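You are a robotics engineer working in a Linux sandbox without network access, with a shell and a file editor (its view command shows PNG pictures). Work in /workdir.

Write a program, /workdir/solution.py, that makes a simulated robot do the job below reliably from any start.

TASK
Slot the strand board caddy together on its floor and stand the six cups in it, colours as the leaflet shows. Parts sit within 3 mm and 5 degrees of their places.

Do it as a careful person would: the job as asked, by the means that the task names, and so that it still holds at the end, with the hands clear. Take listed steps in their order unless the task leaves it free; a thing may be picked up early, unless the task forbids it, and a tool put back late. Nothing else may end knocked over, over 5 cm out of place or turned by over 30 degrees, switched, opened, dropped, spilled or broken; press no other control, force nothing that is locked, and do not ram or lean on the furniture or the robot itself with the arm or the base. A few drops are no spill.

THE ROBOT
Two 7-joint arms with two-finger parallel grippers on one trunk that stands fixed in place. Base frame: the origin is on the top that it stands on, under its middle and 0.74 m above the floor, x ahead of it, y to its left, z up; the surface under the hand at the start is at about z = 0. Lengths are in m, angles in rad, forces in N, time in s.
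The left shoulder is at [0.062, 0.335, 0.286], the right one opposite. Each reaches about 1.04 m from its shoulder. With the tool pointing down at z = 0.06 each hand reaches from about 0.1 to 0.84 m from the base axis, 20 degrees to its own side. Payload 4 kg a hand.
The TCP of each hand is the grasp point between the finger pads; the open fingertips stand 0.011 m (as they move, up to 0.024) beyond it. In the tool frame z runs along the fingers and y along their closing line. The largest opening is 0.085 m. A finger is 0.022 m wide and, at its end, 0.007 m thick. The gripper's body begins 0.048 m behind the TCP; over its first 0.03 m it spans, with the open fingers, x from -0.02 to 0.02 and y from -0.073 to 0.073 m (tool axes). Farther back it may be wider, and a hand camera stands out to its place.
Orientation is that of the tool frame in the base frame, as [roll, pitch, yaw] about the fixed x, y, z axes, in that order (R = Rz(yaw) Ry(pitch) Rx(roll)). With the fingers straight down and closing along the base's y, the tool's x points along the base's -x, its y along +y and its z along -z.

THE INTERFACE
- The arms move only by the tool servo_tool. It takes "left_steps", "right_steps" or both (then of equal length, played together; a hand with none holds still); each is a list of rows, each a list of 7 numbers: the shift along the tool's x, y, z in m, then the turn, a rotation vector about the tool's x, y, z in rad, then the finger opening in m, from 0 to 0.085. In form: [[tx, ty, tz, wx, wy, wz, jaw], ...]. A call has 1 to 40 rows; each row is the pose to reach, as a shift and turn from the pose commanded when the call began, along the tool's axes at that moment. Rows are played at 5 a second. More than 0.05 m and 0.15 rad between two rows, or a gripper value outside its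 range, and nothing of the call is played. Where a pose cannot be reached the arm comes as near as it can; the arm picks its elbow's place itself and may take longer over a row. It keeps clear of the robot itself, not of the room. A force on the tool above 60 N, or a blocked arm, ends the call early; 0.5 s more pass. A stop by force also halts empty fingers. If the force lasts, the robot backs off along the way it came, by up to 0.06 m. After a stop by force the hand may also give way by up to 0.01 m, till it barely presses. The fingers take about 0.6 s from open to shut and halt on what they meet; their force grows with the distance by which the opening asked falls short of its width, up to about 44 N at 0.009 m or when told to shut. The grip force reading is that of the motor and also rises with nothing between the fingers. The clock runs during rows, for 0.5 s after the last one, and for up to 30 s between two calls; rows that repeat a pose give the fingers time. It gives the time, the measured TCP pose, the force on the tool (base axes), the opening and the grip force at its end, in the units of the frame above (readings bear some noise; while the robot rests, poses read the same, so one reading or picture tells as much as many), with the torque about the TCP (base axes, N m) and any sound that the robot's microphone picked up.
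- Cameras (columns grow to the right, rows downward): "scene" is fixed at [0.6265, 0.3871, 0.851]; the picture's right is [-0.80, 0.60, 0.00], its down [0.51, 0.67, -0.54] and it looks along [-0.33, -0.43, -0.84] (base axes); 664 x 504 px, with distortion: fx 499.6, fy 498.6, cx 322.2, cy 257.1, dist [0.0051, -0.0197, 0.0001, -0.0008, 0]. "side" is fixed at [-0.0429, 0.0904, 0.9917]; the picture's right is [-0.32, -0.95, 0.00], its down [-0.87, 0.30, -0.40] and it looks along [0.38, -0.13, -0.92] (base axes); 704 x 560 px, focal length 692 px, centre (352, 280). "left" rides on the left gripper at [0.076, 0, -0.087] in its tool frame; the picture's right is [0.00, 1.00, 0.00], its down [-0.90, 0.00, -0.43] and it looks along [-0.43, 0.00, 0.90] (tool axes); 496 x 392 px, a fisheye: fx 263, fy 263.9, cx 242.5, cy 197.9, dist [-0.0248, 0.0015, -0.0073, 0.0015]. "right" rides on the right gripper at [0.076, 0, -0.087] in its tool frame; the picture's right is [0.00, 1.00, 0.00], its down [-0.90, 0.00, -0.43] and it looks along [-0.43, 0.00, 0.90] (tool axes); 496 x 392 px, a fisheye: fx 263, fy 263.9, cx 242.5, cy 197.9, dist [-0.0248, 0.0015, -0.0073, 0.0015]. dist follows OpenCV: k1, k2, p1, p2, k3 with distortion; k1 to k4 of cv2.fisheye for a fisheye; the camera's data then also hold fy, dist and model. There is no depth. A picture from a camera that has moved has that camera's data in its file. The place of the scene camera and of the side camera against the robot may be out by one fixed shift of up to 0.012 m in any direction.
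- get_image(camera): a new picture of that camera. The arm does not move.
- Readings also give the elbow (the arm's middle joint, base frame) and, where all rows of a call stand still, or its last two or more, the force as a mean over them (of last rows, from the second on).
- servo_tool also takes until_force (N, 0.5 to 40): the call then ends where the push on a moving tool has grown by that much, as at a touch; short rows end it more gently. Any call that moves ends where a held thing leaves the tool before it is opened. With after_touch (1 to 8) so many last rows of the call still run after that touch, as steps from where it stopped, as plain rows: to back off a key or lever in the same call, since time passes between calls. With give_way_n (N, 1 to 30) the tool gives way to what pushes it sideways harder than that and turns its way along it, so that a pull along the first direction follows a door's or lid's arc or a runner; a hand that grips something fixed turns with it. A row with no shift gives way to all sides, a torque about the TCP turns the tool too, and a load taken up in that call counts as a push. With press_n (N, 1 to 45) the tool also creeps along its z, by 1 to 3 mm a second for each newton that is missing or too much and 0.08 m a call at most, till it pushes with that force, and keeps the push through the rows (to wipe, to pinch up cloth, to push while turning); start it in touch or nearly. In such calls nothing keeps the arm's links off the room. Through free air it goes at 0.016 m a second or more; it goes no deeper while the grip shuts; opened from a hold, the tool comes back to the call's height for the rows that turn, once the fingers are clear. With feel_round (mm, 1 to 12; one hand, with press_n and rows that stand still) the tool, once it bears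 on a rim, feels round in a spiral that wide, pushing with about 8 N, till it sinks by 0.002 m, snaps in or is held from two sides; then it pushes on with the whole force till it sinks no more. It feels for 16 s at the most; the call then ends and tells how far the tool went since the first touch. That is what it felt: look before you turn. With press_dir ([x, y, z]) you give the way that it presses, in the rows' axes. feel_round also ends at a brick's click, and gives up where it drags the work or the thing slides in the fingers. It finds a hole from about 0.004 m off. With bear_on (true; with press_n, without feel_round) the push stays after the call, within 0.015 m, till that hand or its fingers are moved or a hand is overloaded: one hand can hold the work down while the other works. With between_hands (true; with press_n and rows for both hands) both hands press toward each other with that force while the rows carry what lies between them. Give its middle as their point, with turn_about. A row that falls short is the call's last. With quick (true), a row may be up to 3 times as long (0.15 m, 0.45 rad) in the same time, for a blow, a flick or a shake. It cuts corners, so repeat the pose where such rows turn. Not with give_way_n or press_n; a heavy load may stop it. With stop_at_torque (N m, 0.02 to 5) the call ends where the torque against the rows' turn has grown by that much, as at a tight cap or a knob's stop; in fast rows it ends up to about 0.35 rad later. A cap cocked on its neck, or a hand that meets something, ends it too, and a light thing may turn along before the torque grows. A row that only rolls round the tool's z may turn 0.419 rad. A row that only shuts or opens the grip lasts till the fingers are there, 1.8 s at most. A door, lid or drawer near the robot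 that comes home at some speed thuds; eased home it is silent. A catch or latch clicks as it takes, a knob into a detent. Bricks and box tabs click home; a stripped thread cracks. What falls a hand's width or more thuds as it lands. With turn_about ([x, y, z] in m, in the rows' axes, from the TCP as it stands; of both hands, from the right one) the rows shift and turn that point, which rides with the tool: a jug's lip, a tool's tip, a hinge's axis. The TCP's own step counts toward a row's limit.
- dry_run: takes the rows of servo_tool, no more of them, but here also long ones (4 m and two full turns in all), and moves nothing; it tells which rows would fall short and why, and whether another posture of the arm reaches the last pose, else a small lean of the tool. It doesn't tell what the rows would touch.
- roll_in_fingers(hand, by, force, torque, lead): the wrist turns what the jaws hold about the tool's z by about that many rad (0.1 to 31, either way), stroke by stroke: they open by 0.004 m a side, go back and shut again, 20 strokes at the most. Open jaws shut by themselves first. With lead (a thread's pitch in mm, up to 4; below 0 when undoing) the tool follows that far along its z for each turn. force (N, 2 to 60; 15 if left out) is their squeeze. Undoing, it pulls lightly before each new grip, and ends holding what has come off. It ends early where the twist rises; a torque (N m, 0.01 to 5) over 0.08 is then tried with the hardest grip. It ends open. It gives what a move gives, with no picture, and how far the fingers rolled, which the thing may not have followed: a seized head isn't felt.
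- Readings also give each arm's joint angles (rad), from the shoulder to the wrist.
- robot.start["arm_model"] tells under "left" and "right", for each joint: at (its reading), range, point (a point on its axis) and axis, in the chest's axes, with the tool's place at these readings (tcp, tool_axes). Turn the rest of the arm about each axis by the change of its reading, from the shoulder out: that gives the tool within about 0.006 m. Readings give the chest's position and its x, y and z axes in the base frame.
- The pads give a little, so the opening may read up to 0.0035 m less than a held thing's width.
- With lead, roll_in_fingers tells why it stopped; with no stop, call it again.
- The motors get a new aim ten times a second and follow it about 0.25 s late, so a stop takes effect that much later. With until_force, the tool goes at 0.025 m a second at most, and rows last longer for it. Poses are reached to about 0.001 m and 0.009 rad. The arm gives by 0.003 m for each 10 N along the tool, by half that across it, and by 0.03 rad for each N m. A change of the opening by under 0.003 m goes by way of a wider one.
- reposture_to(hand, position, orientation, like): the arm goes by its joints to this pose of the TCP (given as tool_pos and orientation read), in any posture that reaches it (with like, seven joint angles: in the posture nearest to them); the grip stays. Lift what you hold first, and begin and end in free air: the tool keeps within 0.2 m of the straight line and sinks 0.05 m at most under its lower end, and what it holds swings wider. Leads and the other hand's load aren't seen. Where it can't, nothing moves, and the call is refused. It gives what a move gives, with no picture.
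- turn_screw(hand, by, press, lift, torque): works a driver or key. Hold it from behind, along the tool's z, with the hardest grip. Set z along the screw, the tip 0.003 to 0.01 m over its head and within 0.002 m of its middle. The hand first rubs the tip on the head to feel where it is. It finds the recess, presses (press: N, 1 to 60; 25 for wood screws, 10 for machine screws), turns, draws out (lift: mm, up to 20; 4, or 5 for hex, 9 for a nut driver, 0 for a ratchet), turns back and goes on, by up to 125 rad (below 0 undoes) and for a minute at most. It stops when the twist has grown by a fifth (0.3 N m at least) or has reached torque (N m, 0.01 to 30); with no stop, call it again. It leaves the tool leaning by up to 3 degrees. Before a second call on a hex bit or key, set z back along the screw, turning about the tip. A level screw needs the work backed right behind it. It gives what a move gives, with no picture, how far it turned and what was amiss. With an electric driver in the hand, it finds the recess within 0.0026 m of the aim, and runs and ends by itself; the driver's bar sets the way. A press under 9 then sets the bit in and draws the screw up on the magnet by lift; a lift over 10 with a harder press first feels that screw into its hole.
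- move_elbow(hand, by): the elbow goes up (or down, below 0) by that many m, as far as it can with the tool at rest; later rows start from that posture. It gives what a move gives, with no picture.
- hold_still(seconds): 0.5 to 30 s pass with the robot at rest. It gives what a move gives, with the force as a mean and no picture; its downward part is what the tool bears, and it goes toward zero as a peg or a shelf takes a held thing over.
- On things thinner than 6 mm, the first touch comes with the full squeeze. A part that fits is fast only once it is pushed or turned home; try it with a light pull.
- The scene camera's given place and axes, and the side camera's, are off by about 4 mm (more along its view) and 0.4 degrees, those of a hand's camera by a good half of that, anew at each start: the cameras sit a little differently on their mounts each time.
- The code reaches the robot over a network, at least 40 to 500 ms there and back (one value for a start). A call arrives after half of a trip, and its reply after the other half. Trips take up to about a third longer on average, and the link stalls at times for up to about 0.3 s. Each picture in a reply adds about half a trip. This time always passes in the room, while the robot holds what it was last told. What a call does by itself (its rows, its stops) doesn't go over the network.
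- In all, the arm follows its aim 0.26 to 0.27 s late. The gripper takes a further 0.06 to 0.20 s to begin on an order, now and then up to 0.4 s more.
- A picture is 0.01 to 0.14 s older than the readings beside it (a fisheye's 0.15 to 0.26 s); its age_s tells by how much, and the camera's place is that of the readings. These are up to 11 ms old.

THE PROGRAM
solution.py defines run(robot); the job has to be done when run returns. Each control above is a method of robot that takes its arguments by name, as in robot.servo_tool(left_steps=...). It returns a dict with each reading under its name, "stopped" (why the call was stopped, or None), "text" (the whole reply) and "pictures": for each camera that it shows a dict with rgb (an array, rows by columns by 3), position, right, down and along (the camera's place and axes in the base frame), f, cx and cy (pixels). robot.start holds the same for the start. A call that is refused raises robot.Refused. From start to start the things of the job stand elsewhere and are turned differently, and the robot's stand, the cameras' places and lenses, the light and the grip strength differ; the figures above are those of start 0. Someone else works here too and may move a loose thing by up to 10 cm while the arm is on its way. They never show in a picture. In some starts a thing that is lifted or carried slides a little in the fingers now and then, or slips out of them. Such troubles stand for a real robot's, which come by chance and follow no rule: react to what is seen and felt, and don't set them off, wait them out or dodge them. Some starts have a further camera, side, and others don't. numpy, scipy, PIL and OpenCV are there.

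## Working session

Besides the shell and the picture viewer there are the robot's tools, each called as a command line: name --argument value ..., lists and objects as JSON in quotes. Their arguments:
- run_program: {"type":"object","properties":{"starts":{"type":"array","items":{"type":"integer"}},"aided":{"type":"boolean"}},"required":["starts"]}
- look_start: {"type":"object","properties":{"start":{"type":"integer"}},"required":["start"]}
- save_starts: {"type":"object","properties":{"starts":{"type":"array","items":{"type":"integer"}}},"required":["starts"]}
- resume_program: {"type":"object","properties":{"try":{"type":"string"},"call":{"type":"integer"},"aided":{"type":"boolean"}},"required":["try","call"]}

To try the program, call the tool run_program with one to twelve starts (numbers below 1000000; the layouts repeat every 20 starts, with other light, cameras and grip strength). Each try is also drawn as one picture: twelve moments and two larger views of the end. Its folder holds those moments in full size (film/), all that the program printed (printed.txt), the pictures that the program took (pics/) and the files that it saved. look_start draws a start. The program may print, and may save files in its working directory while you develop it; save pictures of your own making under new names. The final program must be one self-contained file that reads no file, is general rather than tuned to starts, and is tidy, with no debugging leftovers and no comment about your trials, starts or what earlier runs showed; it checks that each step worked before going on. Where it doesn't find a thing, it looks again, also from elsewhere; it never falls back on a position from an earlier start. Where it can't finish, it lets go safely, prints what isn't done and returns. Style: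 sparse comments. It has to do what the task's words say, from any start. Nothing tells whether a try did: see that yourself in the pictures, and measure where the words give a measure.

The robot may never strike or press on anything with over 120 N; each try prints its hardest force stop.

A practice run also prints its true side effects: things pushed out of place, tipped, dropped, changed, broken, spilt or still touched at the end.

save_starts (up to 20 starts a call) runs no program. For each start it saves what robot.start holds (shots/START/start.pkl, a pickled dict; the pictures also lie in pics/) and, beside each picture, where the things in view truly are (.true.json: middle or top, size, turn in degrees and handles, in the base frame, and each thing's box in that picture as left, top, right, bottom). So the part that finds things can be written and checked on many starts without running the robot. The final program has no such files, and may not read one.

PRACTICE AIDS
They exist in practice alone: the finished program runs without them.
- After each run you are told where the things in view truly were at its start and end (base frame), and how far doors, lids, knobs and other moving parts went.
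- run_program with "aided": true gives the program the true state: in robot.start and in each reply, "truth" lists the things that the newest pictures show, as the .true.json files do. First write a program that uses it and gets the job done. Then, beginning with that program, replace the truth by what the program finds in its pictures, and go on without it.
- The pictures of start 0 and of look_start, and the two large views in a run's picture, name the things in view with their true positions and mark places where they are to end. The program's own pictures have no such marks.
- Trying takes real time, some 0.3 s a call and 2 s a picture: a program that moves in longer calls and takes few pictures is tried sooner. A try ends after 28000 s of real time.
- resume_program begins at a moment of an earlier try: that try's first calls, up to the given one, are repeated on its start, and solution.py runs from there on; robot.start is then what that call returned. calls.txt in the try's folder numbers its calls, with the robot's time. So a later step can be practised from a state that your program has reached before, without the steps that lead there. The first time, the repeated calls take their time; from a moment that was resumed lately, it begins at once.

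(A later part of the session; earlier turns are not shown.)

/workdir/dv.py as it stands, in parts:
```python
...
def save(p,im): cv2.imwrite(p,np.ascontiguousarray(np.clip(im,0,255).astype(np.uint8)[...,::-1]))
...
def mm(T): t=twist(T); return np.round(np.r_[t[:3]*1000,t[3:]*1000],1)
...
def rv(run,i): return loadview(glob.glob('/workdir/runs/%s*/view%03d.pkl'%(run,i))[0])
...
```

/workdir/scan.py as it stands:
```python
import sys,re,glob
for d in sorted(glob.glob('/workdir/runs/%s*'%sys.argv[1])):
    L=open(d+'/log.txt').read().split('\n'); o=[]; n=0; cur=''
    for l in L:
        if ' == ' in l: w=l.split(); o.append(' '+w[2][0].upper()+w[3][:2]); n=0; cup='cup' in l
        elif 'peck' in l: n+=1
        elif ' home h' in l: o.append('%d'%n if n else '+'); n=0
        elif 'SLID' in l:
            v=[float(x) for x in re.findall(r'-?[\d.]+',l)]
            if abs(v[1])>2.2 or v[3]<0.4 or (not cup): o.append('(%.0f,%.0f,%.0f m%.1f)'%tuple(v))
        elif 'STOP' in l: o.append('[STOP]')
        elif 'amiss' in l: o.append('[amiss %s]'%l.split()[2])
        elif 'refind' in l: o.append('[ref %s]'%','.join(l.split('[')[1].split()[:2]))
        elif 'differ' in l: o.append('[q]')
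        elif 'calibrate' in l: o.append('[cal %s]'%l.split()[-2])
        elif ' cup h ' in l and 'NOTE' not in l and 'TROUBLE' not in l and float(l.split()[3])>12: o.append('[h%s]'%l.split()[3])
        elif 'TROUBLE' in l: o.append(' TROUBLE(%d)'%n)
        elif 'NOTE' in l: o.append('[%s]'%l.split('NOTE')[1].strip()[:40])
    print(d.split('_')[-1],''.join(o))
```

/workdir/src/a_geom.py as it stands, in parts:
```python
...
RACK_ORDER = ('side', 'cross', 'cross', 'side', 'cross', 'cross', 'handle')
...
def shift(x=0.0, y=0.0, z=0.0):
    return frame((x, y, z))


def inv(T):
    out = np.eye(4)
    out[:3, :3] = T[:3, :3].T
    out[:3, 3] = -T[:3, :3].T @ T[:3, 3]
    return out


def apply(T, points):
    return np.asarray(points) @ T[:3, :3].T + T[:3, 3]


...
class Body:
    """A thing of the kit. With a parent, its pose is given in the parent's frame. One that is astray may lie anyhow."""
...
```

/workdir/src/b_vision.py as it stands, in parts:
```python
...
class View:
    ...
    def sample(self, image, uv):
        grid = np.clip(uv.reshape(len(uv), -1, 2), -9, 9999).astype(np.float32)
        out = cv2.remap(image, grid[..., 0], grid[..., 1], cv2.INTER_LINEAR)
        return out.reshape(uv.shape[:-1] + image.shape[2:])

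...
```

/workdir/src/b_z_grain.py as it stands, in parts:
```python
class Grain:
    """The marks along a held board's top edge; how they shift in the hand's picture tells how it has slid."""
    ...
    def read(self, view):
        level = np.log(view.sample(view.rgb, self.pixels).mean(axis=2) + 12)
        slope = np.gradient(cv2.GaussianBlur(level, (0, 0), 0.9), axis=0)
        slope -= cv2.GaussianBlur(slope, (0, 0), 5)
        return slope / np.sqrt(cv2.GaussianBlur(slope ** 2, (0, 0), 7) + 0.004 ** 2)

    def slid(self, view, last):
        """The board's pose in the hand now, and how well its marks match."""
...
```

```bash
cd /workdir; python scan.py 027 | cut -c1-1500; tail -40 runs/027_start74/log.txt | cut -c1-200
```

```text
start117 [cal 1.00][cal 0.96] Lsi1 Lsi1 Lcr1 Lcr1 Lcr1 Lha1 Lcr1 Lha[q]1 Lye Lye Rbl(0,-2,27 m0.9) Rre Lre Rbl(0,-3,15 m0.9)
start128 [reposture right [ 0.23  0.11  0.1   1.38][cal 1.00][cal 0.98] Lsi1 Rsi1 Rcr1 Rcr1 Lcr1 Lha1 Lcr1 Lha1 Lye Lye Lbl Rre Rre[ref -0.5,-0.6](-0,-0,0 m0.4)(-0,-0,0 m0.0) Rbl
start32 [half way][cal 0.95][cal 1.00] Lsi1[slid [-38.5   1.5  -2.3  -1.    2.    2.]+ Lsi1 Lcr1 Lcr1 Lcr1 Lha1 Lcr1 Lha1 Rye Lye[STOP][recover the yellow cup slipped out of th][found yellow cup 0.00 [ 0. 23. 35.] [ 0.][found yellow cup 0.00 [ 0. 23. 35.] [ 0.][found yellow cup 1.87 [ 203. -265.   33.] Lye[ref 1.,2.2] Rye[ref 57.8,-63.5] Rye Lye(-0,-7,23 m1.0)[h12.1] Lbl Lre[ref -0.3,-0.4] Rre Rbl
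start35 [reposture right [ 0.25  0.11  0.12  1.38][cal 0.99][cal 0.95] Lsi(0,7,0 m0.6)1 Rsi1 Rcr1 Rcr1 Rcr1 Rha1 Rcr1 Rha1 Rye Rye Rbl Rre Rre Lbl(1,4,24 m1.0)
start36 [reposture right [ 0.29  0.11  0.16  1.38][cal 0.94][cal 0.99] Lsi(0,0,0 m0.2)(0,0,0 m0.2)(0,0,0 m0.2)(0,0,0 m0.2)(0,0,0 m0.2)(0,0,0 m0.2)(0,0,0 m0.2)(0,0,0 m0.2)(0,0,0 m0.2)(0,0,0 m0.2)(0,0,0 m0.2)(0,0,0 m0.2)(0,0,0 m0.2)(0,0,0 m0.2)(0,0,0 m0.2)[recover the side board does not go in][h25.2] Rsi Lsi1 Rsi1 Rcr1 Rcr(-0,6,0 m0.7)1 Rcr1 Rha(-0,0,-21 m0.8)1(0,-0,-46 m0.7)++[recover the handle board does not go in]1 Rha[STOP][recover the handle board slipped out of ][ref -0.2,-0.9][found handle board 1.75 [172. 229.  66.]] Rha1+(0,0,-65 m0.8)+[recover the handle board does not go in]1 Rha1 Rcr1 Rha[STOP][recover the handle board slipped out of ][ref -0.,0.][found handle board 1.91 [216. 217.  27.]] Rha Lha[q][q]1 Lye Rye Rbl Rre Lre(0,6,22 m1.0) Lbl
start42 [reposture right [ 0.39  0.11  0.29  1.38][cal 1.00][cal 0.93] Lsi1 Lsi1 Lcr1 Lcr1 Rcr1 Rha1 Rcr1 Rha1 Rye[q] Rye Rbl[q][ref 0.,0.1] Lre[ref -0.4,0.1] Rre Lbl[ref -0.3,0.1]
start67 [reposture right [ 0.38  0.1   0.27  1.39][cal 0.94][cal 0.99] Lsi1 Lsi1 Lcr1 Lcr1 Lcr1 Lha1 Lcr1 Lha1 Rye Rye Rbl[h43.9] Lre Rre Rbl
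start74 [cal 0.98][cal 0.96] Lsi1 Lsi(0,4,0 m0.6)1 Lcr[ref 0.1,0.2][ref 0.2,-0.3](0,14,0 m0.6)1 Lcr[ref 0.2,-0.]1 Lcr1 Lha[ref -0.2,0.][ref -0.7,0.5][ref -0.3,0.2][ref -1.1,0.7](0,5,0 m0.7)[ref 0.4,-0.5][ref 0.2,-0.4](0,6,0 m0.6)[ref 0.1,0.2][ref 0.,-0.1][ref -0.1,0.1][ref 0.3,-0.][recover the place of the handle board is] Lha[ref -0.6,-0.7][ref -0.4,0.2][ref 0.,-0.7][ref 0.1,-0.3][ref 0.6,-0.6][ref 0.1,-0.2][ref -0.2,0.7][ref -0.2,-0.5][amiss rack][ref -0.,-0.][ref 0.1,-0.][recover the handle board does not go in] Lha[ref 0.4,0.7][ref 0.2,0.1][ref -0.,0.5][ref -0.2,0.3][ref 0.3,0.][ref 0.,-0.3][ref 0.1,-0.1][ref 0.,0.1][ref 0.6,-0.1][recover the place of the handle board is] Lha(0,-1,0 m0.3)[ref -0.5,-0.1][ref -0.4,0.4][ref -0.5,0.2](0,0,0 m0.3)[ref 2.,-5.1](0,0,0 m0.3)[ref 0.2,0.1][ref -0.1,0.](0,0,0 m0.3)[ref 0.5,-0.3][ref 0.1,-0.3][recover the place of the handle board is] Lha(0,5,0 m0.7)[ref 0.2,0.3][amiss rack][ref 0.,0.]1[ref -0.5,-0.7] Lcr[ref 1.1,-0.]1 Lha[ref -1.2,-0.1][ref -0.2,-0.2][ref 0.4,-0.3][ref 0.2,0.][ref 0.7,-0.1][recover the rack is not to be seen] Lha[ref -0.5,-0.][ref 0.3,-0.1][ref 0.6,-0.1][ref -0.,0.1][recover the rack is not to be seen] Lha[ref -0.6,-0.1][ref 0.8,-0.2][ref 0.4,-0.3][ref -0.1,-0.1][recover the rack is not to be seen] Lha[ref -0.2,0.1][ref -0.1,0.2] Lha[ref -0.2,-0.2][ref 0.2,-0.2] Lha[ref -0.6,0.1][ref 0.6,-0.4][ref 0.1,0.2][ref 0.1,-0.1][recover the rack is not to be seen] Lha[ref -0.8,-0.3][ref 0.2,0.3] Lha[ref -0.3,-0.6][ref -1.3,0
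start76 [reposture right [ 0.23  0.11  0.1   1.38][cal 0.96][cal 0.99] Lsi[STOP][recover the side board slipped out of th][found side board 1.21 [ 315. -132.   28.] Lsi1 Rsi1 Rcr(-1,3,0 m0.7)1 Rcr(0,3,0 m0.7)1 Rcr1 Rha1 Rcr2 Rha1 Rye[q] Rye Rbl(1,5,-17 m1.0) Rre[ref 2.3,-61.3] Rre[ref 0.2,0.1] Lre Lbl(-0,4,20 m0.9)
start84 [reposture right [ 0.31  0.11  0.19  1.39][cal 0.99][cal 0.99] Lsi1 Lsi1 Lcr1 Lcr1 Lcr[ref 0.5,-0.2](0,4,0 m0.7)1 Lha[ref 0.1,-0.2] Lha1 Lcr[ref -0.1,0.2]1 Lha(-0,7,0 m0.7)1 Lye Rye Lbl Rre Rre Rbl[recover the blue cup slipped out of the ][STOP][found blue cup 1.89 [ 450. -434.   25.] ] Rbl
1194 look#135 rack [-0.8 -0.3  0.   0.   0.   2.8] sd [0.29 0.05 0.   0.   0.   0.93] ag 0.39 84
1194 refind rack [-0.8 -0.3  0.   0.   0.   2.8] 1.073378958357499
1204 look#136 rack [0.2 0.3 0.  0.  0.  0.3] sd [0.12 0.1  0.   0.   0.   1.15] ag 0.71 173
1204 refind rack [0.2 0.3 0.  0.  0.  0.3] 1.5545865566324761
1204 == left handle board [   4.2    0.   110.6 3093.6   -0.  -547. ] to [427.  237.1  12.    0.    0.   62.6] w 0.009
1210 look#137 rack [-0.3 -0.6  0.   0.   0.   2.5] sd [0.25 0.05 0.   0.   0.   0.99] ag 0.64 141
1210 refind rack [-0.3 -0.6  0.   0.   0.   2.5] 1.4422564087859149
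1216 look#138 rack [-1.3  0.1  0.   0.   0.   1.7] sd [0.34 0.06 0.   0.   0.   0.94] ag 0.49 99
1216 refind rack [-1.3  0.1  0.   0.   0.   1.7] 1.231172468987595
1225 look#139 rack [ 0.1  0.1  0.   0.   0.  -1.4] sd [0.18 0.12 0.   0.   0.   1.65] ag 0.41 101
1225 refind rack [ 0.1  0.1  0.   0.   0.  -1.4] 1.238795155284272
1232 look#140 rack [0.2 0.3 0.  0.  0.  0.9] sd [0.19 0.11 0.   0.   0.   1.37] ag 0.42 140
1232 refind rack [0.2 0.3 0.  0.  0.  0.9] 1.1142523364485981
1243 look#141 rack [ 0.1  0.4  0.   0.   0.  -0.2] sd [0.15 0.13 0.   0.   0.   1.54] ag 0.47 122
1243 refind rack [ 0.1  0.4  0.   0.   0.  -0.2] 1.3394385905399964
1249 == left handle board [   4.2    0.   110.6 3093.6   -0.  -547. ] to [427.  237.1  12.    0.    0.   62.6] w 0.009
1255 look#142 rack [-0.9 -0.4  0.   0.   0.   0.2] sd [0.28 0.05 0.   0.   0.   0.93] ag 0.41 81
1255 refind rack [-0.9 -0.4  0.   0.   0.   0.2] 1.073167232360995
1262 look#143 rack [ 0.3 -0.2  0.   0.   0.  -4.6] sd [0.2  0.12 0.   0.   0.   1.74] ag 0.28 69
1262 refind rack [ 0.3 -0.2  0.   0.   0.  -4.6] 1.0845822908806904
1270 look#144 rack [-0.  -0.5  0.   0.   0.   2.1] sd [0.18 0.11 0.   0.   0.   1.37] ag 0.43 143
1270 refind rack [-0.  -0.5  0.   0.   0.   2.1] 1.0536349688998974
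1281 look#145 rack [ 0.3 -0.2  0.   0.   0.  -3.1] sd [0.28 0.14 0.   0.   0.   2.53] ag 0.28 71
1281 refind rack [ 0.3 -0.2  0.   0.   0.  -3.1] 1.049088958213285
1281 NOTE recover the rack is not to be seen
1286 == left handle board [   2.1    0.   121.8 3130.3   -0.  -266.7] to [427.  237.1  12.    0.    0.   62.6] w 0.009
1292 look#146 rack [-0.7 -0.3  0.   0.   0.   0.9] sd [0.18 0.05 0.   0.   0.   0.88] ag 0.55 157
1292 refind rack [-0.7 -0.3  0.   0.   0.   0.9] 1.0736219336219337
1299 look#147 rack [ 0.2 -0.6  0.   0.   0.  -3.5] sd [0.2  0.13 0.   0.   0.   1.75] ag 0.26 63
1299 refind rack [ 0.2 -0.6  0.   0.   0.  -3.5] 1.0632895678655288
1307 look#148 rack [ 0.1 -0.1  0.   0.   0.   1.9] sd [0.22 0.12 0.   0.   0.   1.41] ag 0.28 77
1307 refind rack [ 0.1 -0.1  0.   0.   0.   1.9] 0.9131797798047955
1317 look#149 rack [ 0.4 -0.4  0.   0.   0.  -5.4] sd [0.28 0.13 0.   0.   0.   2.43] ag 0.26 65
1317 refind rack [ 0.4 -0.4  0.   0.   0.  -5.4] 1.0317618136040088
1317 NOTE recover the rack is not to be seen
1324 TROUBLE the rack is not to be seen None
CHECKPOINT tNone t 1323.6
   keep#150 end
   keep#151 end
   keep#152 end
```

View /workdir/runs/027_start32/film.png

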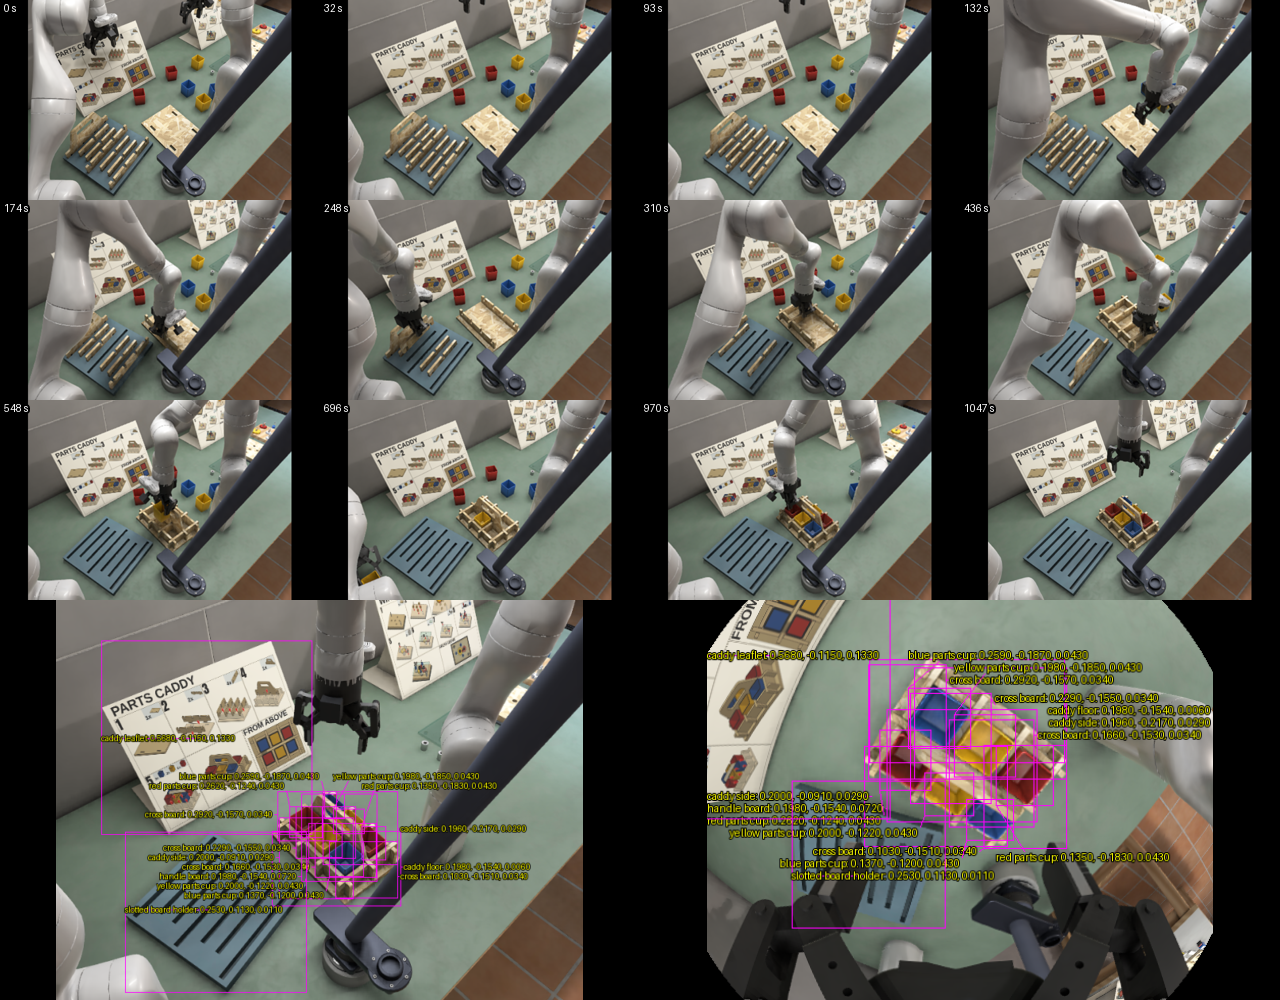

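```bash
cd /workdir; cat > fs.py <<'E'
import sys,cv2,numpy as np
run=sys.argv[1]; ims=[cv2.resize(cv2.imread('runs/%s/fit%03d.jpg'%(run,int(i))),(744,588),interpolation=cv2.INTER_AREA) for i in sys.argv[2:]]
while len(ims)%2: ims.append(0*ims[0])
cv2.imwrite('v/a.png',np.vstack([np.hstack(ims[i:i+2]) for i in range(0,len(ims),2)]))
E
python fs.py 027_start74 142 143 147 148; grep -n -m30 -E "look|peck|rub|SLID|==" runs/027_start36/log.txt | cut -c1-190
```

```text
7:119 == left side board [   2.1    0.    34.8 3130.3   -0.  -266.7] to [  314.5  -132.3    12.     -0.     -0.  -2909.4] w 0.009
8:131 look#9 rack [ -1.3  -2.4   0.    0.    0.  -16. ] sd [0.05 0.03 0.   0.   0.   0.39] ag 0.97 57
9:135 look#10 rack [ 0.2 -0.1  0.   0.   0.  -0.4] sd [0.05 0.03 0.   0.   0.   0.4 ] ag 1.00 37
12:141 look#11 side board [ 0.5 -0.   0.  -0.   0.   0.5] sd [0.13 0.11 0.   0.   0.   1.57] ag 0.96 75
14:   SLID [0. 0. 0.] match 0.24
15:149 look#12 floor [ 0.1  0.   0.   0.   0.  -0.3] sd [0.12 0.06 0.   0.   0.   1.08] ag 1.00 207
16:155    peck at [ 0.6  0.8 -3.1] h 27.2 [-0.3 -0.8  0.3]
17:159    rub h 27.1 [-1.2  0.4  9.1] [-0.2 -0.1  0.8] [-0.08 -0.21 -0.03]
18:162    rub h 27.1 [ 1.4 -0.9 -3.4] [0.9 0.1 1.2] [-0.01 -0.13  0.07]
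19:166    rub h 27.1 [ 1.  -0.9 -5.5] [1.4 0.8 1. ] [-0.04  0.03 -0.04]
20:170    rub h 27.3 [ 1.1  0.1 -1.8] [-1.   1.1  3.1] [0.12 0.   0.01]
21:   SLID [0. 0. 0.] match 0.19
22:170 look#13 floor [-1.1  0.5  0.   0.   0.   1.4] sd [0.12 0.07 0.   0.   0.   1.13] ag 1.00 189
23:   SLID [0. 0. 0.] match 0.21
24:172 look#14 floor [ 0.  -0.1  0.   0.   0.  -0.9] sd [0.11 0.06 0.   0.   0.   1.06] ag 1.00 193
25:178    peck at [ 0.1  0.9 -4.3] h 27.0 [ 0.4 -0.2  2. ]
26:182    rub h 27.0 [-1.2  0.6  1.6] [-1.7  0.   4.6] [0.01 0.13 0.01]
27:185    rub h 27.1 [-2.  -1.2 -5.9] [-1.4 -1.8 -0.1] [-0.07 -0.02  0.  ]
28:189    rub h 26.9 [ 0.3 -1.8 -1.9] [ 0.2 -1.  -0.3] [ 0.   -0.01 -0.06]
29:192    rub h 26.9 [-0.6 -1.2  8.4] [-1.7  0.4  5.3] [-0.03  0.15 -0.04]
30:   SLID [0. 0. 0.] match 0.19
31:192 look#15 floor [-0.4  0.9  0.   0.   0.   5.3] sd [0.12 0.07 0.   0.   0.   1.16] ag 1.00 186
32:   SLID [0. 0. 0.] match 0.21
33:196 look#16 floor [-0.1  0.4  0.   0.   0.   1.6] sd [0.1  0.06 0.   0.   0.   0.99] ag 1.00 192
34:202    peck at [ 0.3 -0.6 -1.9] h 26.7 [-0.8 -0.9  0.4]
35:205    rub h 26.7 [ 0.  -0.7 -5.3] [1.7 1.5 4.4] [0.12 0.02 0.06]
36:209    rub h 26.8 [-1.3 -1.1  6. ] [-1.   0.4  0.2] [-0.01 -0.04 -0.07]
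37:212    rub h 26.7 [-1.4 -0.6 -4.2] [-1.9 -1.3  1.6] [-0.03 -0.13  0.04]
38:216    rub h 26.7 [-0.9 -1.1  6. ] [2.  1.3 2.1] [ 0.1  -0.12 -0.08]
39:   SLID [0. 0. 0.] match 0.18
```

View /workdir/v/a.png

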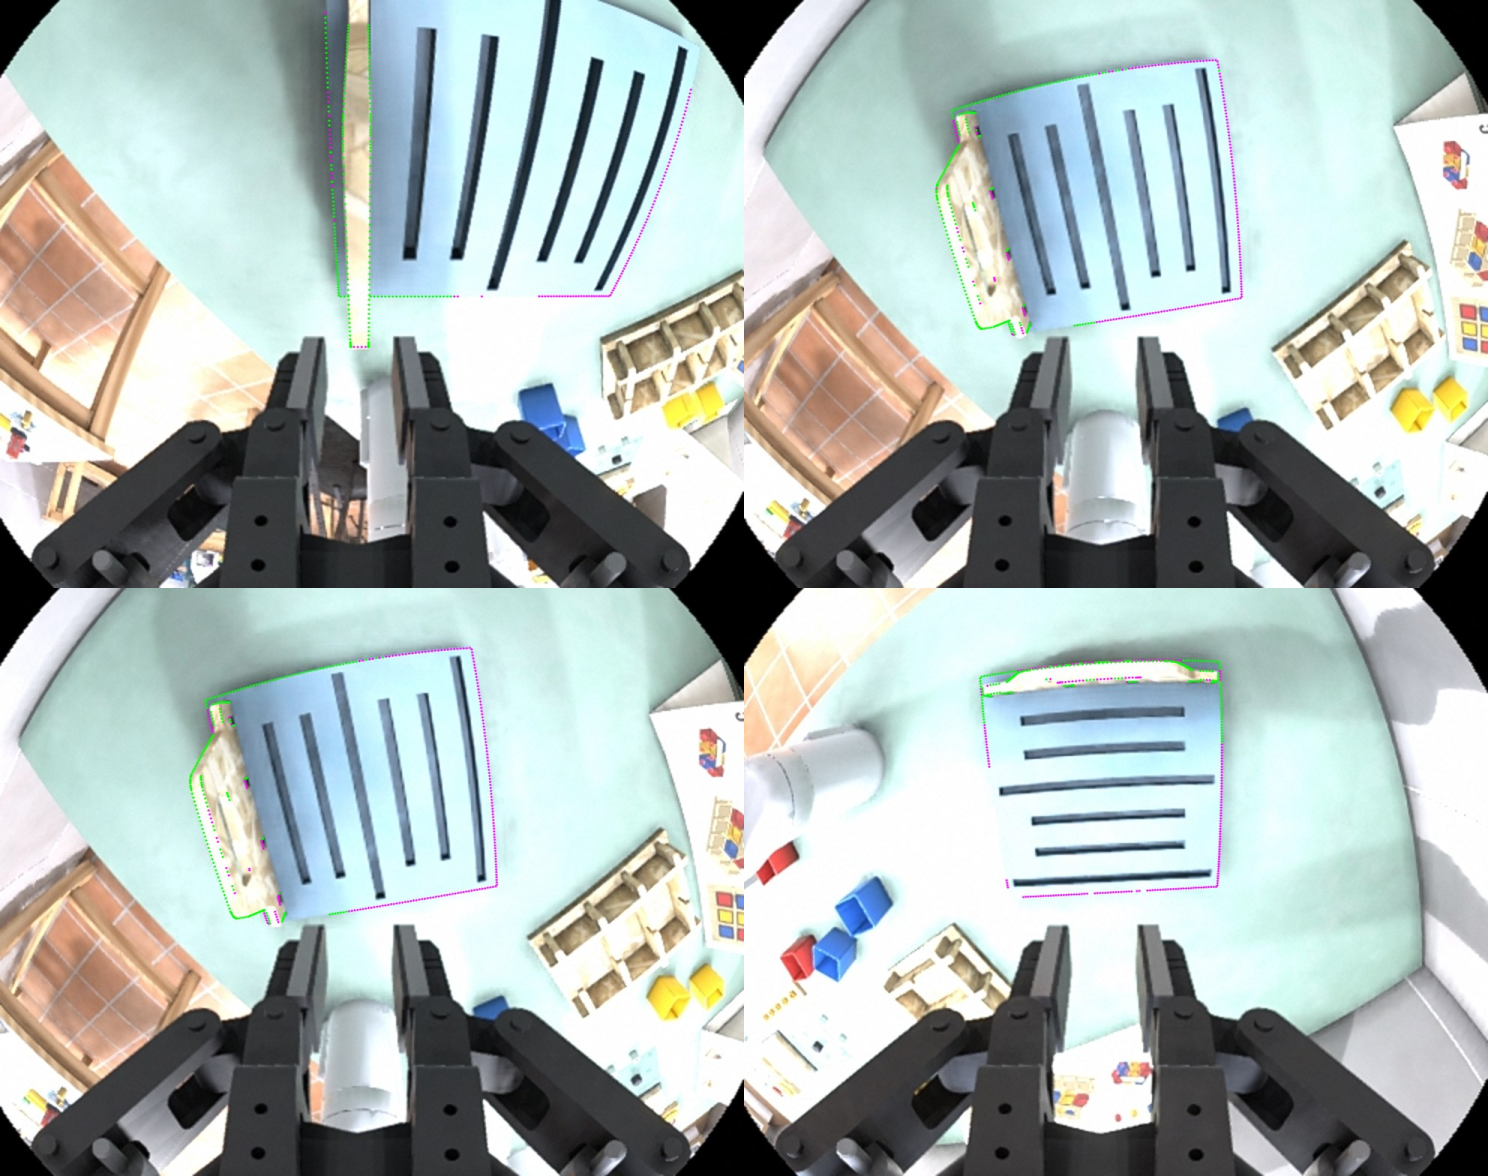

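```bash
cd /workdir; python fs.py 027_start36 11 12; grep -n -A75 "== right handle" runs/027_start36/log.txt | grep -v -E "down|shut" | head -90 | cut -c1-170
```

```text
164:679 == right handle board [  -0.    -0.   108.3    0.  3141.6    0. ] to [  171.1   229.9     6.     -0.     -0.  -1809.3] w 0.009
165-685 look#66 rack [ 1.2 -0.2  0.   0.   0.  -0.4] sd [0.12 0.04 0.   0.   0.   0.77] ag 0.90 258
166-688 look#67 rack [-0.2 -0.1  0.   0.   0.  -0.4] sd [0.11 0.04 0.   0.   0.   0.74] ag 0.89 222
169-694 look#68 handle board [-0.5 -0.1 -0.  -0.  -0.   1.7] sd [0.29 0.14 0.   0.   0.   2.36] ag 0.64 65
170-698 lifted err [-0.2  1.1  0.2 -5.6  6.   7.5] aim [0. 0. 0.] F [ 0.  -0.6  1.9] M [-0.   -0.01  0.03] op 8.9 
171-701 look#69 rack [-0.7  1.2  0.   0.   0.  -0.1] sd [0.12 0.09 0.   0.   0.   1.2 ] ag 0.82 204
172-709    peck at [-0.   1.3  0.6] h 15.9 [ 0.3 -0.7  0.9]
173-713    rub h 13.8 [-0.   0.7 -8.4] [ 0.7 -0.3  1.6] [-0.34  0.03  0.09]
174-716    rub h 13.4 [ 0.6  1.2 -8.4] [-0.4 -0.6  1.4] [-0.23  0.12  0.16]
175-720    rub h 11.6 [ 0.1  1.1 -6.4] [ 0.3 -1.6  2.2] [-0.3   0.11  0.03]
176-   SLID [ -0.    0.  -21.4] match 0.80
177-720 look#70 rack [-0.2  0.1  0.   0.   0.   0.7] sd [0.1  0.09 0.   0.   0.   1.15] ag 0.77 173
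178-725    home h 7.5 [-0.6 -0.2  1.3] [ 0.12 -0.05 -0.02]
179-   SLID [  0.4  -0.  -46. ] match 0.71
180-725 look#71 rack [ 0.  -0.2  0.   0.   0.  -0.4] sd [0.1  0.09 0.   0.   0.   1.08] ag 0.78 173
181-732    home h 7.6 [ 0.2 -0.2  0.3] [-0.16 -0.01  0.03]
182-732 look#72 rack [-0.1  0.2  0.   0.   0.   0.5] sd [0.09 0.09 0.   0.   0.   1.03] ag 0.81 179
183-739    home h 7.6 [-0.2 -0.5 -0.4] [ 0.15 -0.02 -0.03]
184-739 look#73 rack [ 0.1 -0.1  0.   0.   0.  -0.6] sd [0.1  0.1  0.   0.   0.   1.08] ag 0.79 176
185-747 NOTE recover the handle board does not go in
186-752 look#74 rack [0.3 0.2 0.  0.  0.  0.3] sd [0.12 0.09 0.   0.   0.   1.15] ag 0.92 221
187-760    peck at [-1.8 -0.   3.4] h 15.5 [-0.7  0.1 -0.6]
188-764    rub h 12.9 [-1.5 -0.   1.6] [-1.1 -0.4 -1.1] [ 0.    0.09 -0.07]
189-764 look#75 rack [-0.3 -0.1  0.   0.   0.   0.4] sd [0.1  0.09 0.   0.   0.   1.03] ag 0.81 182
190-770    home h -0.4 [-1.  -0.3 -0.4] [ 0.18 -0.02 -0.07]
191:775 == right handle board [    2.1    -0.    109.8    -0.  -2971.6    -0. ] to [  172.    229.6     6.     -0.     -0.  -1809.5] w 0.009
192-777 look#76 rack [ 0.2 -0.1  0.   0.   0.  -0.4] sd [0.12 0.05 0.   0.   0.   0.8 ] ag 0.80 214
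193-780 look#77 rack [-0.   0.3  0.   0.   0.   0.6] sd [0.11 0.05 0.   0.   0.   0.78] ag 0.81 196
196-786 look#78 handle board [-1.4  0.1 -0.   0.   0.   2.8] sd [0.64 0.1  0.   0.   0.   1.59] ag 0.92 97
197-790 STOP stopped in row 13 (right hand): the held thing left the tool; the commanded pose is now the measured one op 0.0 [171.7 227.8 189. ]
198-790 NOTE recover the handle board slipped out of the right hand
199-   keep#79 fallen
200-   keep#80 fallen
201-819 look#81 rack [-0.2 -0.9  0.   0.   0.  -3.4] sd [0.11 0.12 0.   0.   0.   1.56] ag 0.60 142
202-819 refind rack [-0.2 -0.9  0.   0.   0.  -3.4] 1.5621248080413235
203-819    guess 1244 ag 0.83 485 share 0.92 [  172.    228.9     6.4     1.8     4.6 -1814.5] [-0.5  0.4  0.5 -1.1 12.7 -4.5]
204-819    guess 302 ag 0.83 487 share 0.92 [  172.    228.9     6.4     1.8     4.5 -1814.5] [ -1.7  -7.1   1.7 -92.6  12.8   4.9]
205-819    guess -232 ag 0.19 16 share 0.00 [  305.3    68.9    72.4  -535.3  1872.4 -2015.7] [-4.1 -1.  -1.  17.7 36.  -2.6]
206-819    guess -232 ag 0.00 0 share 0.00 [ 331.4   53.8   93.9 1250.4  435.4  350.8] [0. 0. 0. 0. 0. 0.]
207-819 NOTE found handle board 1.75 [172. 229.  66.] [ 0. -0.  1.] spot [172. 227.  30.]
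208:819 == right handle board [  -2.1   -0.   109.8    0.  2971.6    0. ] to [  171.5   230.      6.     -0.     -0.  -1812.6] w 0.009
209-836 look#83 handle board [-0.5 -0.4 -3.   6.5 -0.7  5.8] sd [0.41 0.23 0.37 1.92 8.98 1.18] ag 0.87 286
212-845 look#84 handle board [-0.4  0.1  0.   0.  -0.  -0.2] sd [0.77 0.13 0.   0.   0.   1.82] ag 0.80 77
213-849 lifted err [-1.6 -9.5  1.2  3.7  5.  -0.9] aim [ -2.8 -11.7   0.4] F [ 0.1 -0.4  1.3] M [-0.01 -0.02  0.01] op 8.9 
214-851 look#85 rack [ 0.9 -8.2  0.   0.   0.   8.6] sd [0.12 0.09 0.   0.   0.   1.34] ag 0.89 223
215-860    peck at [0.  0.  3.2] h 14.4 [-0.3  0.9 -0.4]
216-863    rub h 12.6 [ 1.5 -0.4 -0.4] [ 1.3  0.4 -0.1] [-0.14 -0.14 -0.11]
217-863 look#86 rack [-0.1 -0.2  0.   0.   0.   1.2] sd [0.14 0.09 0.   0.   0.   1.65] ag 0.73 134
218-868    home h 11.4 [ 1.1 -0.4 -1.7] [-0.1  -0.04 -0.05]
219-868 look#87 rack [-0.9  0.6  0.   0.   0.  -8.7] sd [0.14 0.1  0.   0.   0.   1.71] ag 0.70 126
220-876    home h 5.3 [1.1 0.1 0. ] [ 0.1  -0.07 -0.07]
221-   SLID [  0.4   0.  -64.7] match 0.77
222-876 look#88 rack [ 1.  -0.3  0.   0.   0.   9.2] sd [0.15 0.1  0.   0.   0.   1.62] ag 0.71 125
223-883    home h 5.8 [-0.5  0.2 -0.4] [ 0.02  0.   -0.01]
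224-883 look#89 rack [-0.4 -0.7  0.   0.   0.   2.6] sd [0.13 0.1  0.   0.   0.   1.61] ag 0.74 129
225-892 NOTE recover the handle board does not go in
226-897 look#90 rack [ 0.3  0.2  0.   0.   0.  -1. ] sd [0.1  0.09 0.   0.   0.   1.12] ag 0.86 223
227-906    peck at [-0.7  0.9 -1.1] h 13.4 [-0.4 -0.2  0.5]
228-909    rub h 0.2 [-2.6  0.8  1.1] [ 1.1 -0.9 -1.3] [ 0.02 -0.1  -0.06]
229-909 look#91 rack [ 0.  -0.   0.   0.   0.   0.9] sd [0.09 0.1  0.   0.   0.   1.1 ] ag 0.80 163
230-913    home h -2.6 [ 0.6 -2.4  2. ] [ 0.13 -0.11 -0.09]
231:918 == right handle board [  -0.    -0.   120.3    0.  3141.6    0. ] to [  162.6   230.      6.     -0.     -0.  -1800. ] w 0.009
232-921 look#92 rack [ 0.4 -0.3  0.   0.   0.   1. ] sd [0.12 0.05 0.   0.   0.   0.84] ag 0.81 240
233-924 look#93 rack [-0.1 -0.   0.   0.   0.   0.7] sd [0.12 0.05 0.   0.   0.   0.85] ag 0.82 228
236-929 look#94 handle board [-1.5  0.   0.  -0.   0.  -0.7] sd [0.68 0.11 0.   0.   0.   1.67] ag 0.83 88
237-933 lifted err [ 1.  -0.   1.2 -1.6  7.   1.3] aim [0. 0. 0.] F [-0.  -0.4  1.1] M [0.   0.02 0.  ] op 8.5 
238-935 look#95 rack [ 0.1  0.5  0.   0.   0.  -1.9] sd [0.12 0.1  0.   0.   0.   1.24] ag 0.96 243
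239-943    peck at [-0.8 -0.4 -0.1] h 15.5 [-0.2 -0.7  0.5]
240-947    rub h 12.5 [ 2.2 -0.8 -3.1] [ 0.8 -0.1 -1. ] [-0.12 -0.2  -0.18]
241-947 look#96 rack [-0.4 -0.1  0.   0.   0.   0.7] sd [0.1  0.09 0.   0.   0.   1.1 ] ag 0.79 192
242-952    home h -0.1 [0.7 2.2 4.6] [-0.33 -0.02 -0.1 ]
243-958 look#97 rack [-0.  -0.4  0.   0.   0.  -2. ] sd [0.09 0.05 0.   0.   0.   0.69] ag 0.84 239
244-958 == right cross board [  -0.    -0.    44.3    0.  3141.6    0. ] to [  204.3   -93.     12.      0.      0.  -1323.3] w 0.009
245-962 look#98 rack [1.  0.2 0.  0.  0.  0.1] sd [0.1  0.05 0.   0.   0.   0.75] ag 0.99 158
246-965 look#99 rack [-0.   0.1  0.   0.   0.   0.1] sd [0.09 0.05 0.   0.   0.   0.67] ag 1.00 140
249-971 look#100 cross board [-0.8  0.2  0.   0.   0.  -1.3] sd [0.15 0.09 0.   0.   0.   1.63] ag 0.98 52
250-975 lifted err [ 1.6 -0.3  0.9  0.4 -0.  -5.8] aim [0. 0. 0.] F [ 1.1 -0.2  0.8] M [-0.   -0.   -0.03] op 9.3 
251-978 look#101 floor [0.  1.  0.  0.  0.  0.9] sd [0.06 0.05 0.   0.   0.   0.7 ] ag 0.99 117
252-990    peck at [0.5 0.2 0.6] h 16.4 [-0.1 -0.2 -0.9]
253-990 look#102 floor [ 0.  -0.4  0.   0.   0.   0.7] sd [0.06 0.05 0.   0.   0.   0.71] ag 0.98 98
254-996    home h 0.1 [ 0.2 -0.7  1.7] [0.14 0.05 0.02]
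255-1001 look#103 floor [-0.3  0.   0.   0.   0.   0.9] sd [0.06 0.05 0.   0.   0.   0.56] ag 0.97 113
256-1001 look#104 floor [-0.1  0.   0.   0.   0.  -0.3] sd [0.06 0.05 0.   0.   0.   0.58] ag 0.98 113
257- cross board [ 0.1  0.1  0.1 -1.7 -0.6  1.8] sd [ 0.93  0.34  1.16  7.69 19.22  2.79] ag 1.00 32
258-1001    seat cross board [ 0.1 -0.   0.1] at [204.  -92.7  34.1] off 0.1 turn 0.1 ag 1.00 like 1.00 1.00
259:1001 == right handle board [  -0.    -0.   120.3    0.  3141.6    0. ] to [  295.4   -69.3    12.     -0.     -0.  -2891.9] w 0.009
260-1007 look#105 rack [-0.7 -0.3  0.   0.   0.  -0.5] sd [0.12 0.05 0.   0.   0.   0.81] ag 0.79 234
261-1010 look#106 rack [-0.2  0.1  0.   0.   0.   1.2] sd [0.12 0.05 0.   0.   0.   0.77] ag 0.81 226
264-1016 look#107 handle board [-0.3  0.1  0.  -0.   0.   2.5] sd [0.28 0.1  0.   0.   0.   1.52] ag 0.88 98
265-1020 STOP stopped in row 13 (right hand): the held thing left the tool; the commanded pose is now the measured one op 0.0 [162.8 228.4 200.6]
```

View /workdir/v/a.png

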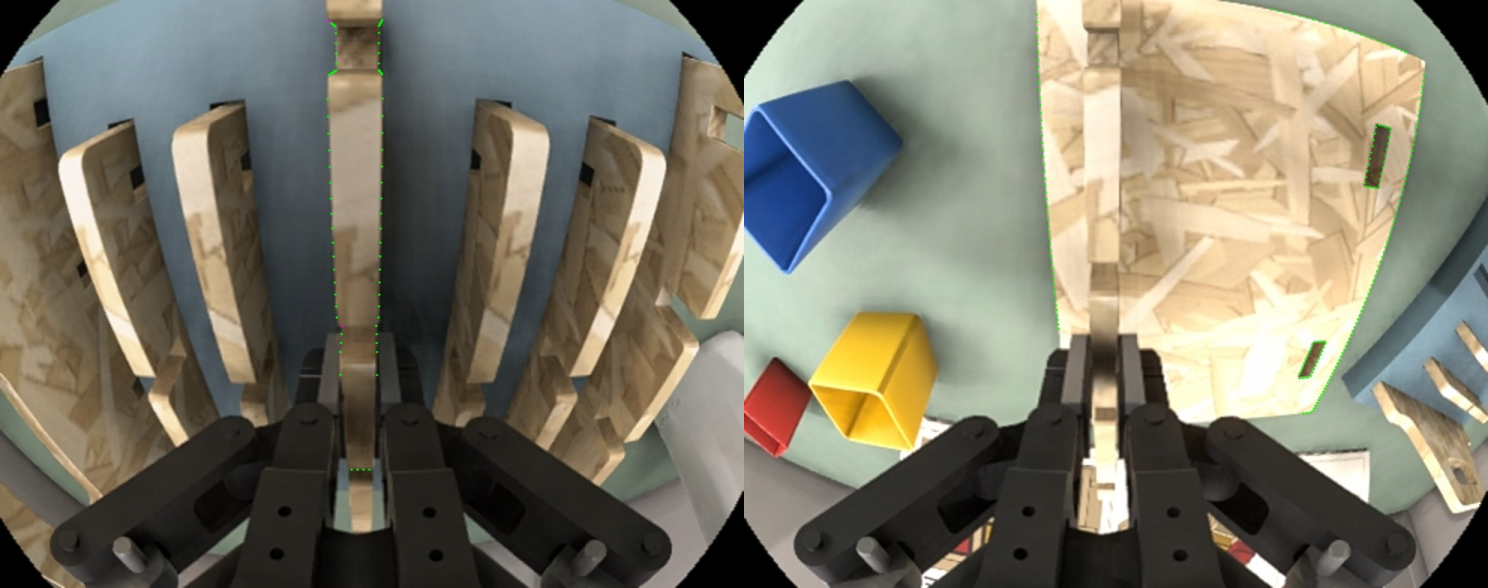

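```bash
cd /workdir; cat t24.py | head -40; cat > t55.py <<'E'
exec(open('dv.py').read())
run=sys.argv[1]; v0=rv(run,int(sys.argv[2]))
k,c,T=min(v0.things,key=lambda t:np.linalg.norm(apply(t[2],(0,0,0.035 if t[0]!='handle' else 0.11))-v0.hand[:3,3]) if t[0] in RACK_ORDER else 9)
b=Body(k,inv(v0.hand)@T); g=Grain(v0,b); print(k,mm(b.local))
ims=[]
for i in map(int,sys.argv[3:]):
    v=rv(run,i)
    for dz in (0,0.015,0.025):
        P,m=g.slid(v,shift(z=dz)@b.local); print(i,dz,mm(P@inv(b.local))[[0,2,4]],round(float(m),2))
    ims.append(v.sample(v.rgb,g.pixels))
ims=[v0.sample(v0.rgb,g.pixels)]+ims
save('v/a.png',cv2.resize(np.hstack([np.pad(i,((0,0),(1,1),(0,0))) for i in ims]),None,fx=8,fy=2.5,interpolation=cv2.INTER_LINEAR))
print(g.used[[0,-1]],len(g.used))
E
OMP_NUM_THREADS=1 python t55.py 027_start36 11 12 13 14 15
```

```text
exec(open('dv.py').read())
import re
def sequences(run):
    out=[]; cur=None
    for l in open('runs/%s/log.txt'%run):
        m=re.match(r'\d+ look#(\d+) (\w+) (board)?',l)
        if m and m.group(3): cur=[m.group(2),int(m.group(1))]; out.append(cur)
        elif m and cur: cur.append(int(m.group(1)))
        elif ' home h' in l or '==' in l: cur=None
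    return out
def load(run,seq):
    v0=rv(run,seq[1]); T=min((T for k,c,T in v0.things if k==seq[0]),key=lambda T:np.linalg.norm(T[:2,3]-v0.hand[:2,3]))
    return v0,Body(seq[0],inv(v0.hand)@T),[rv(run,i) for i in seq[2:]]
if __name__=='__main__':
  for run in sys.argv[1:]:
    for seq in sequences(run):
        v0,b,vs=load(run,seq); g=Grain(v0,b); last=b.local; o=[]
        for v in vs[:7]:
            last,m=g.slid(v,last); d=mm(last@inv(b.local))[[0,2,4]]; o.append('%.1f %.1f %.0f (%.2f)'%(*d,m))
        print(run[:3],seq[0],seq[1],' | '.join(o))
side [   4.2    0.    36.  3129.4   -0.7 -276.1]
12 0 [ -3.2 -10.2   0. ] 0.24
12 0.015 [ 4.9 26.6  0. ] 0.49
12 0.025 [ 4.9 26.5  0. ] 0.49
13 0 [2.2 7.5 0. ] 0.19
13 0.015 [ 4.9 26.2  0. ] 0.52
13 0.025 [ 4.9 26.1  0. ] 0.52
14 0 [2.2 8.  0. ] 0.21
14 0.015 [ 4.9 26.1  0. ] 0.5
14 0.025 [ 4.9 26.1  0. ] 0.5
15 0 [2.4 7.6 0. ] 0.19
15 0.015 [ 4.8 26.   0. ] 0.5
15 0.025 [ 4.8 25.8  0. ] 0.5
[ 23 379] 357
```

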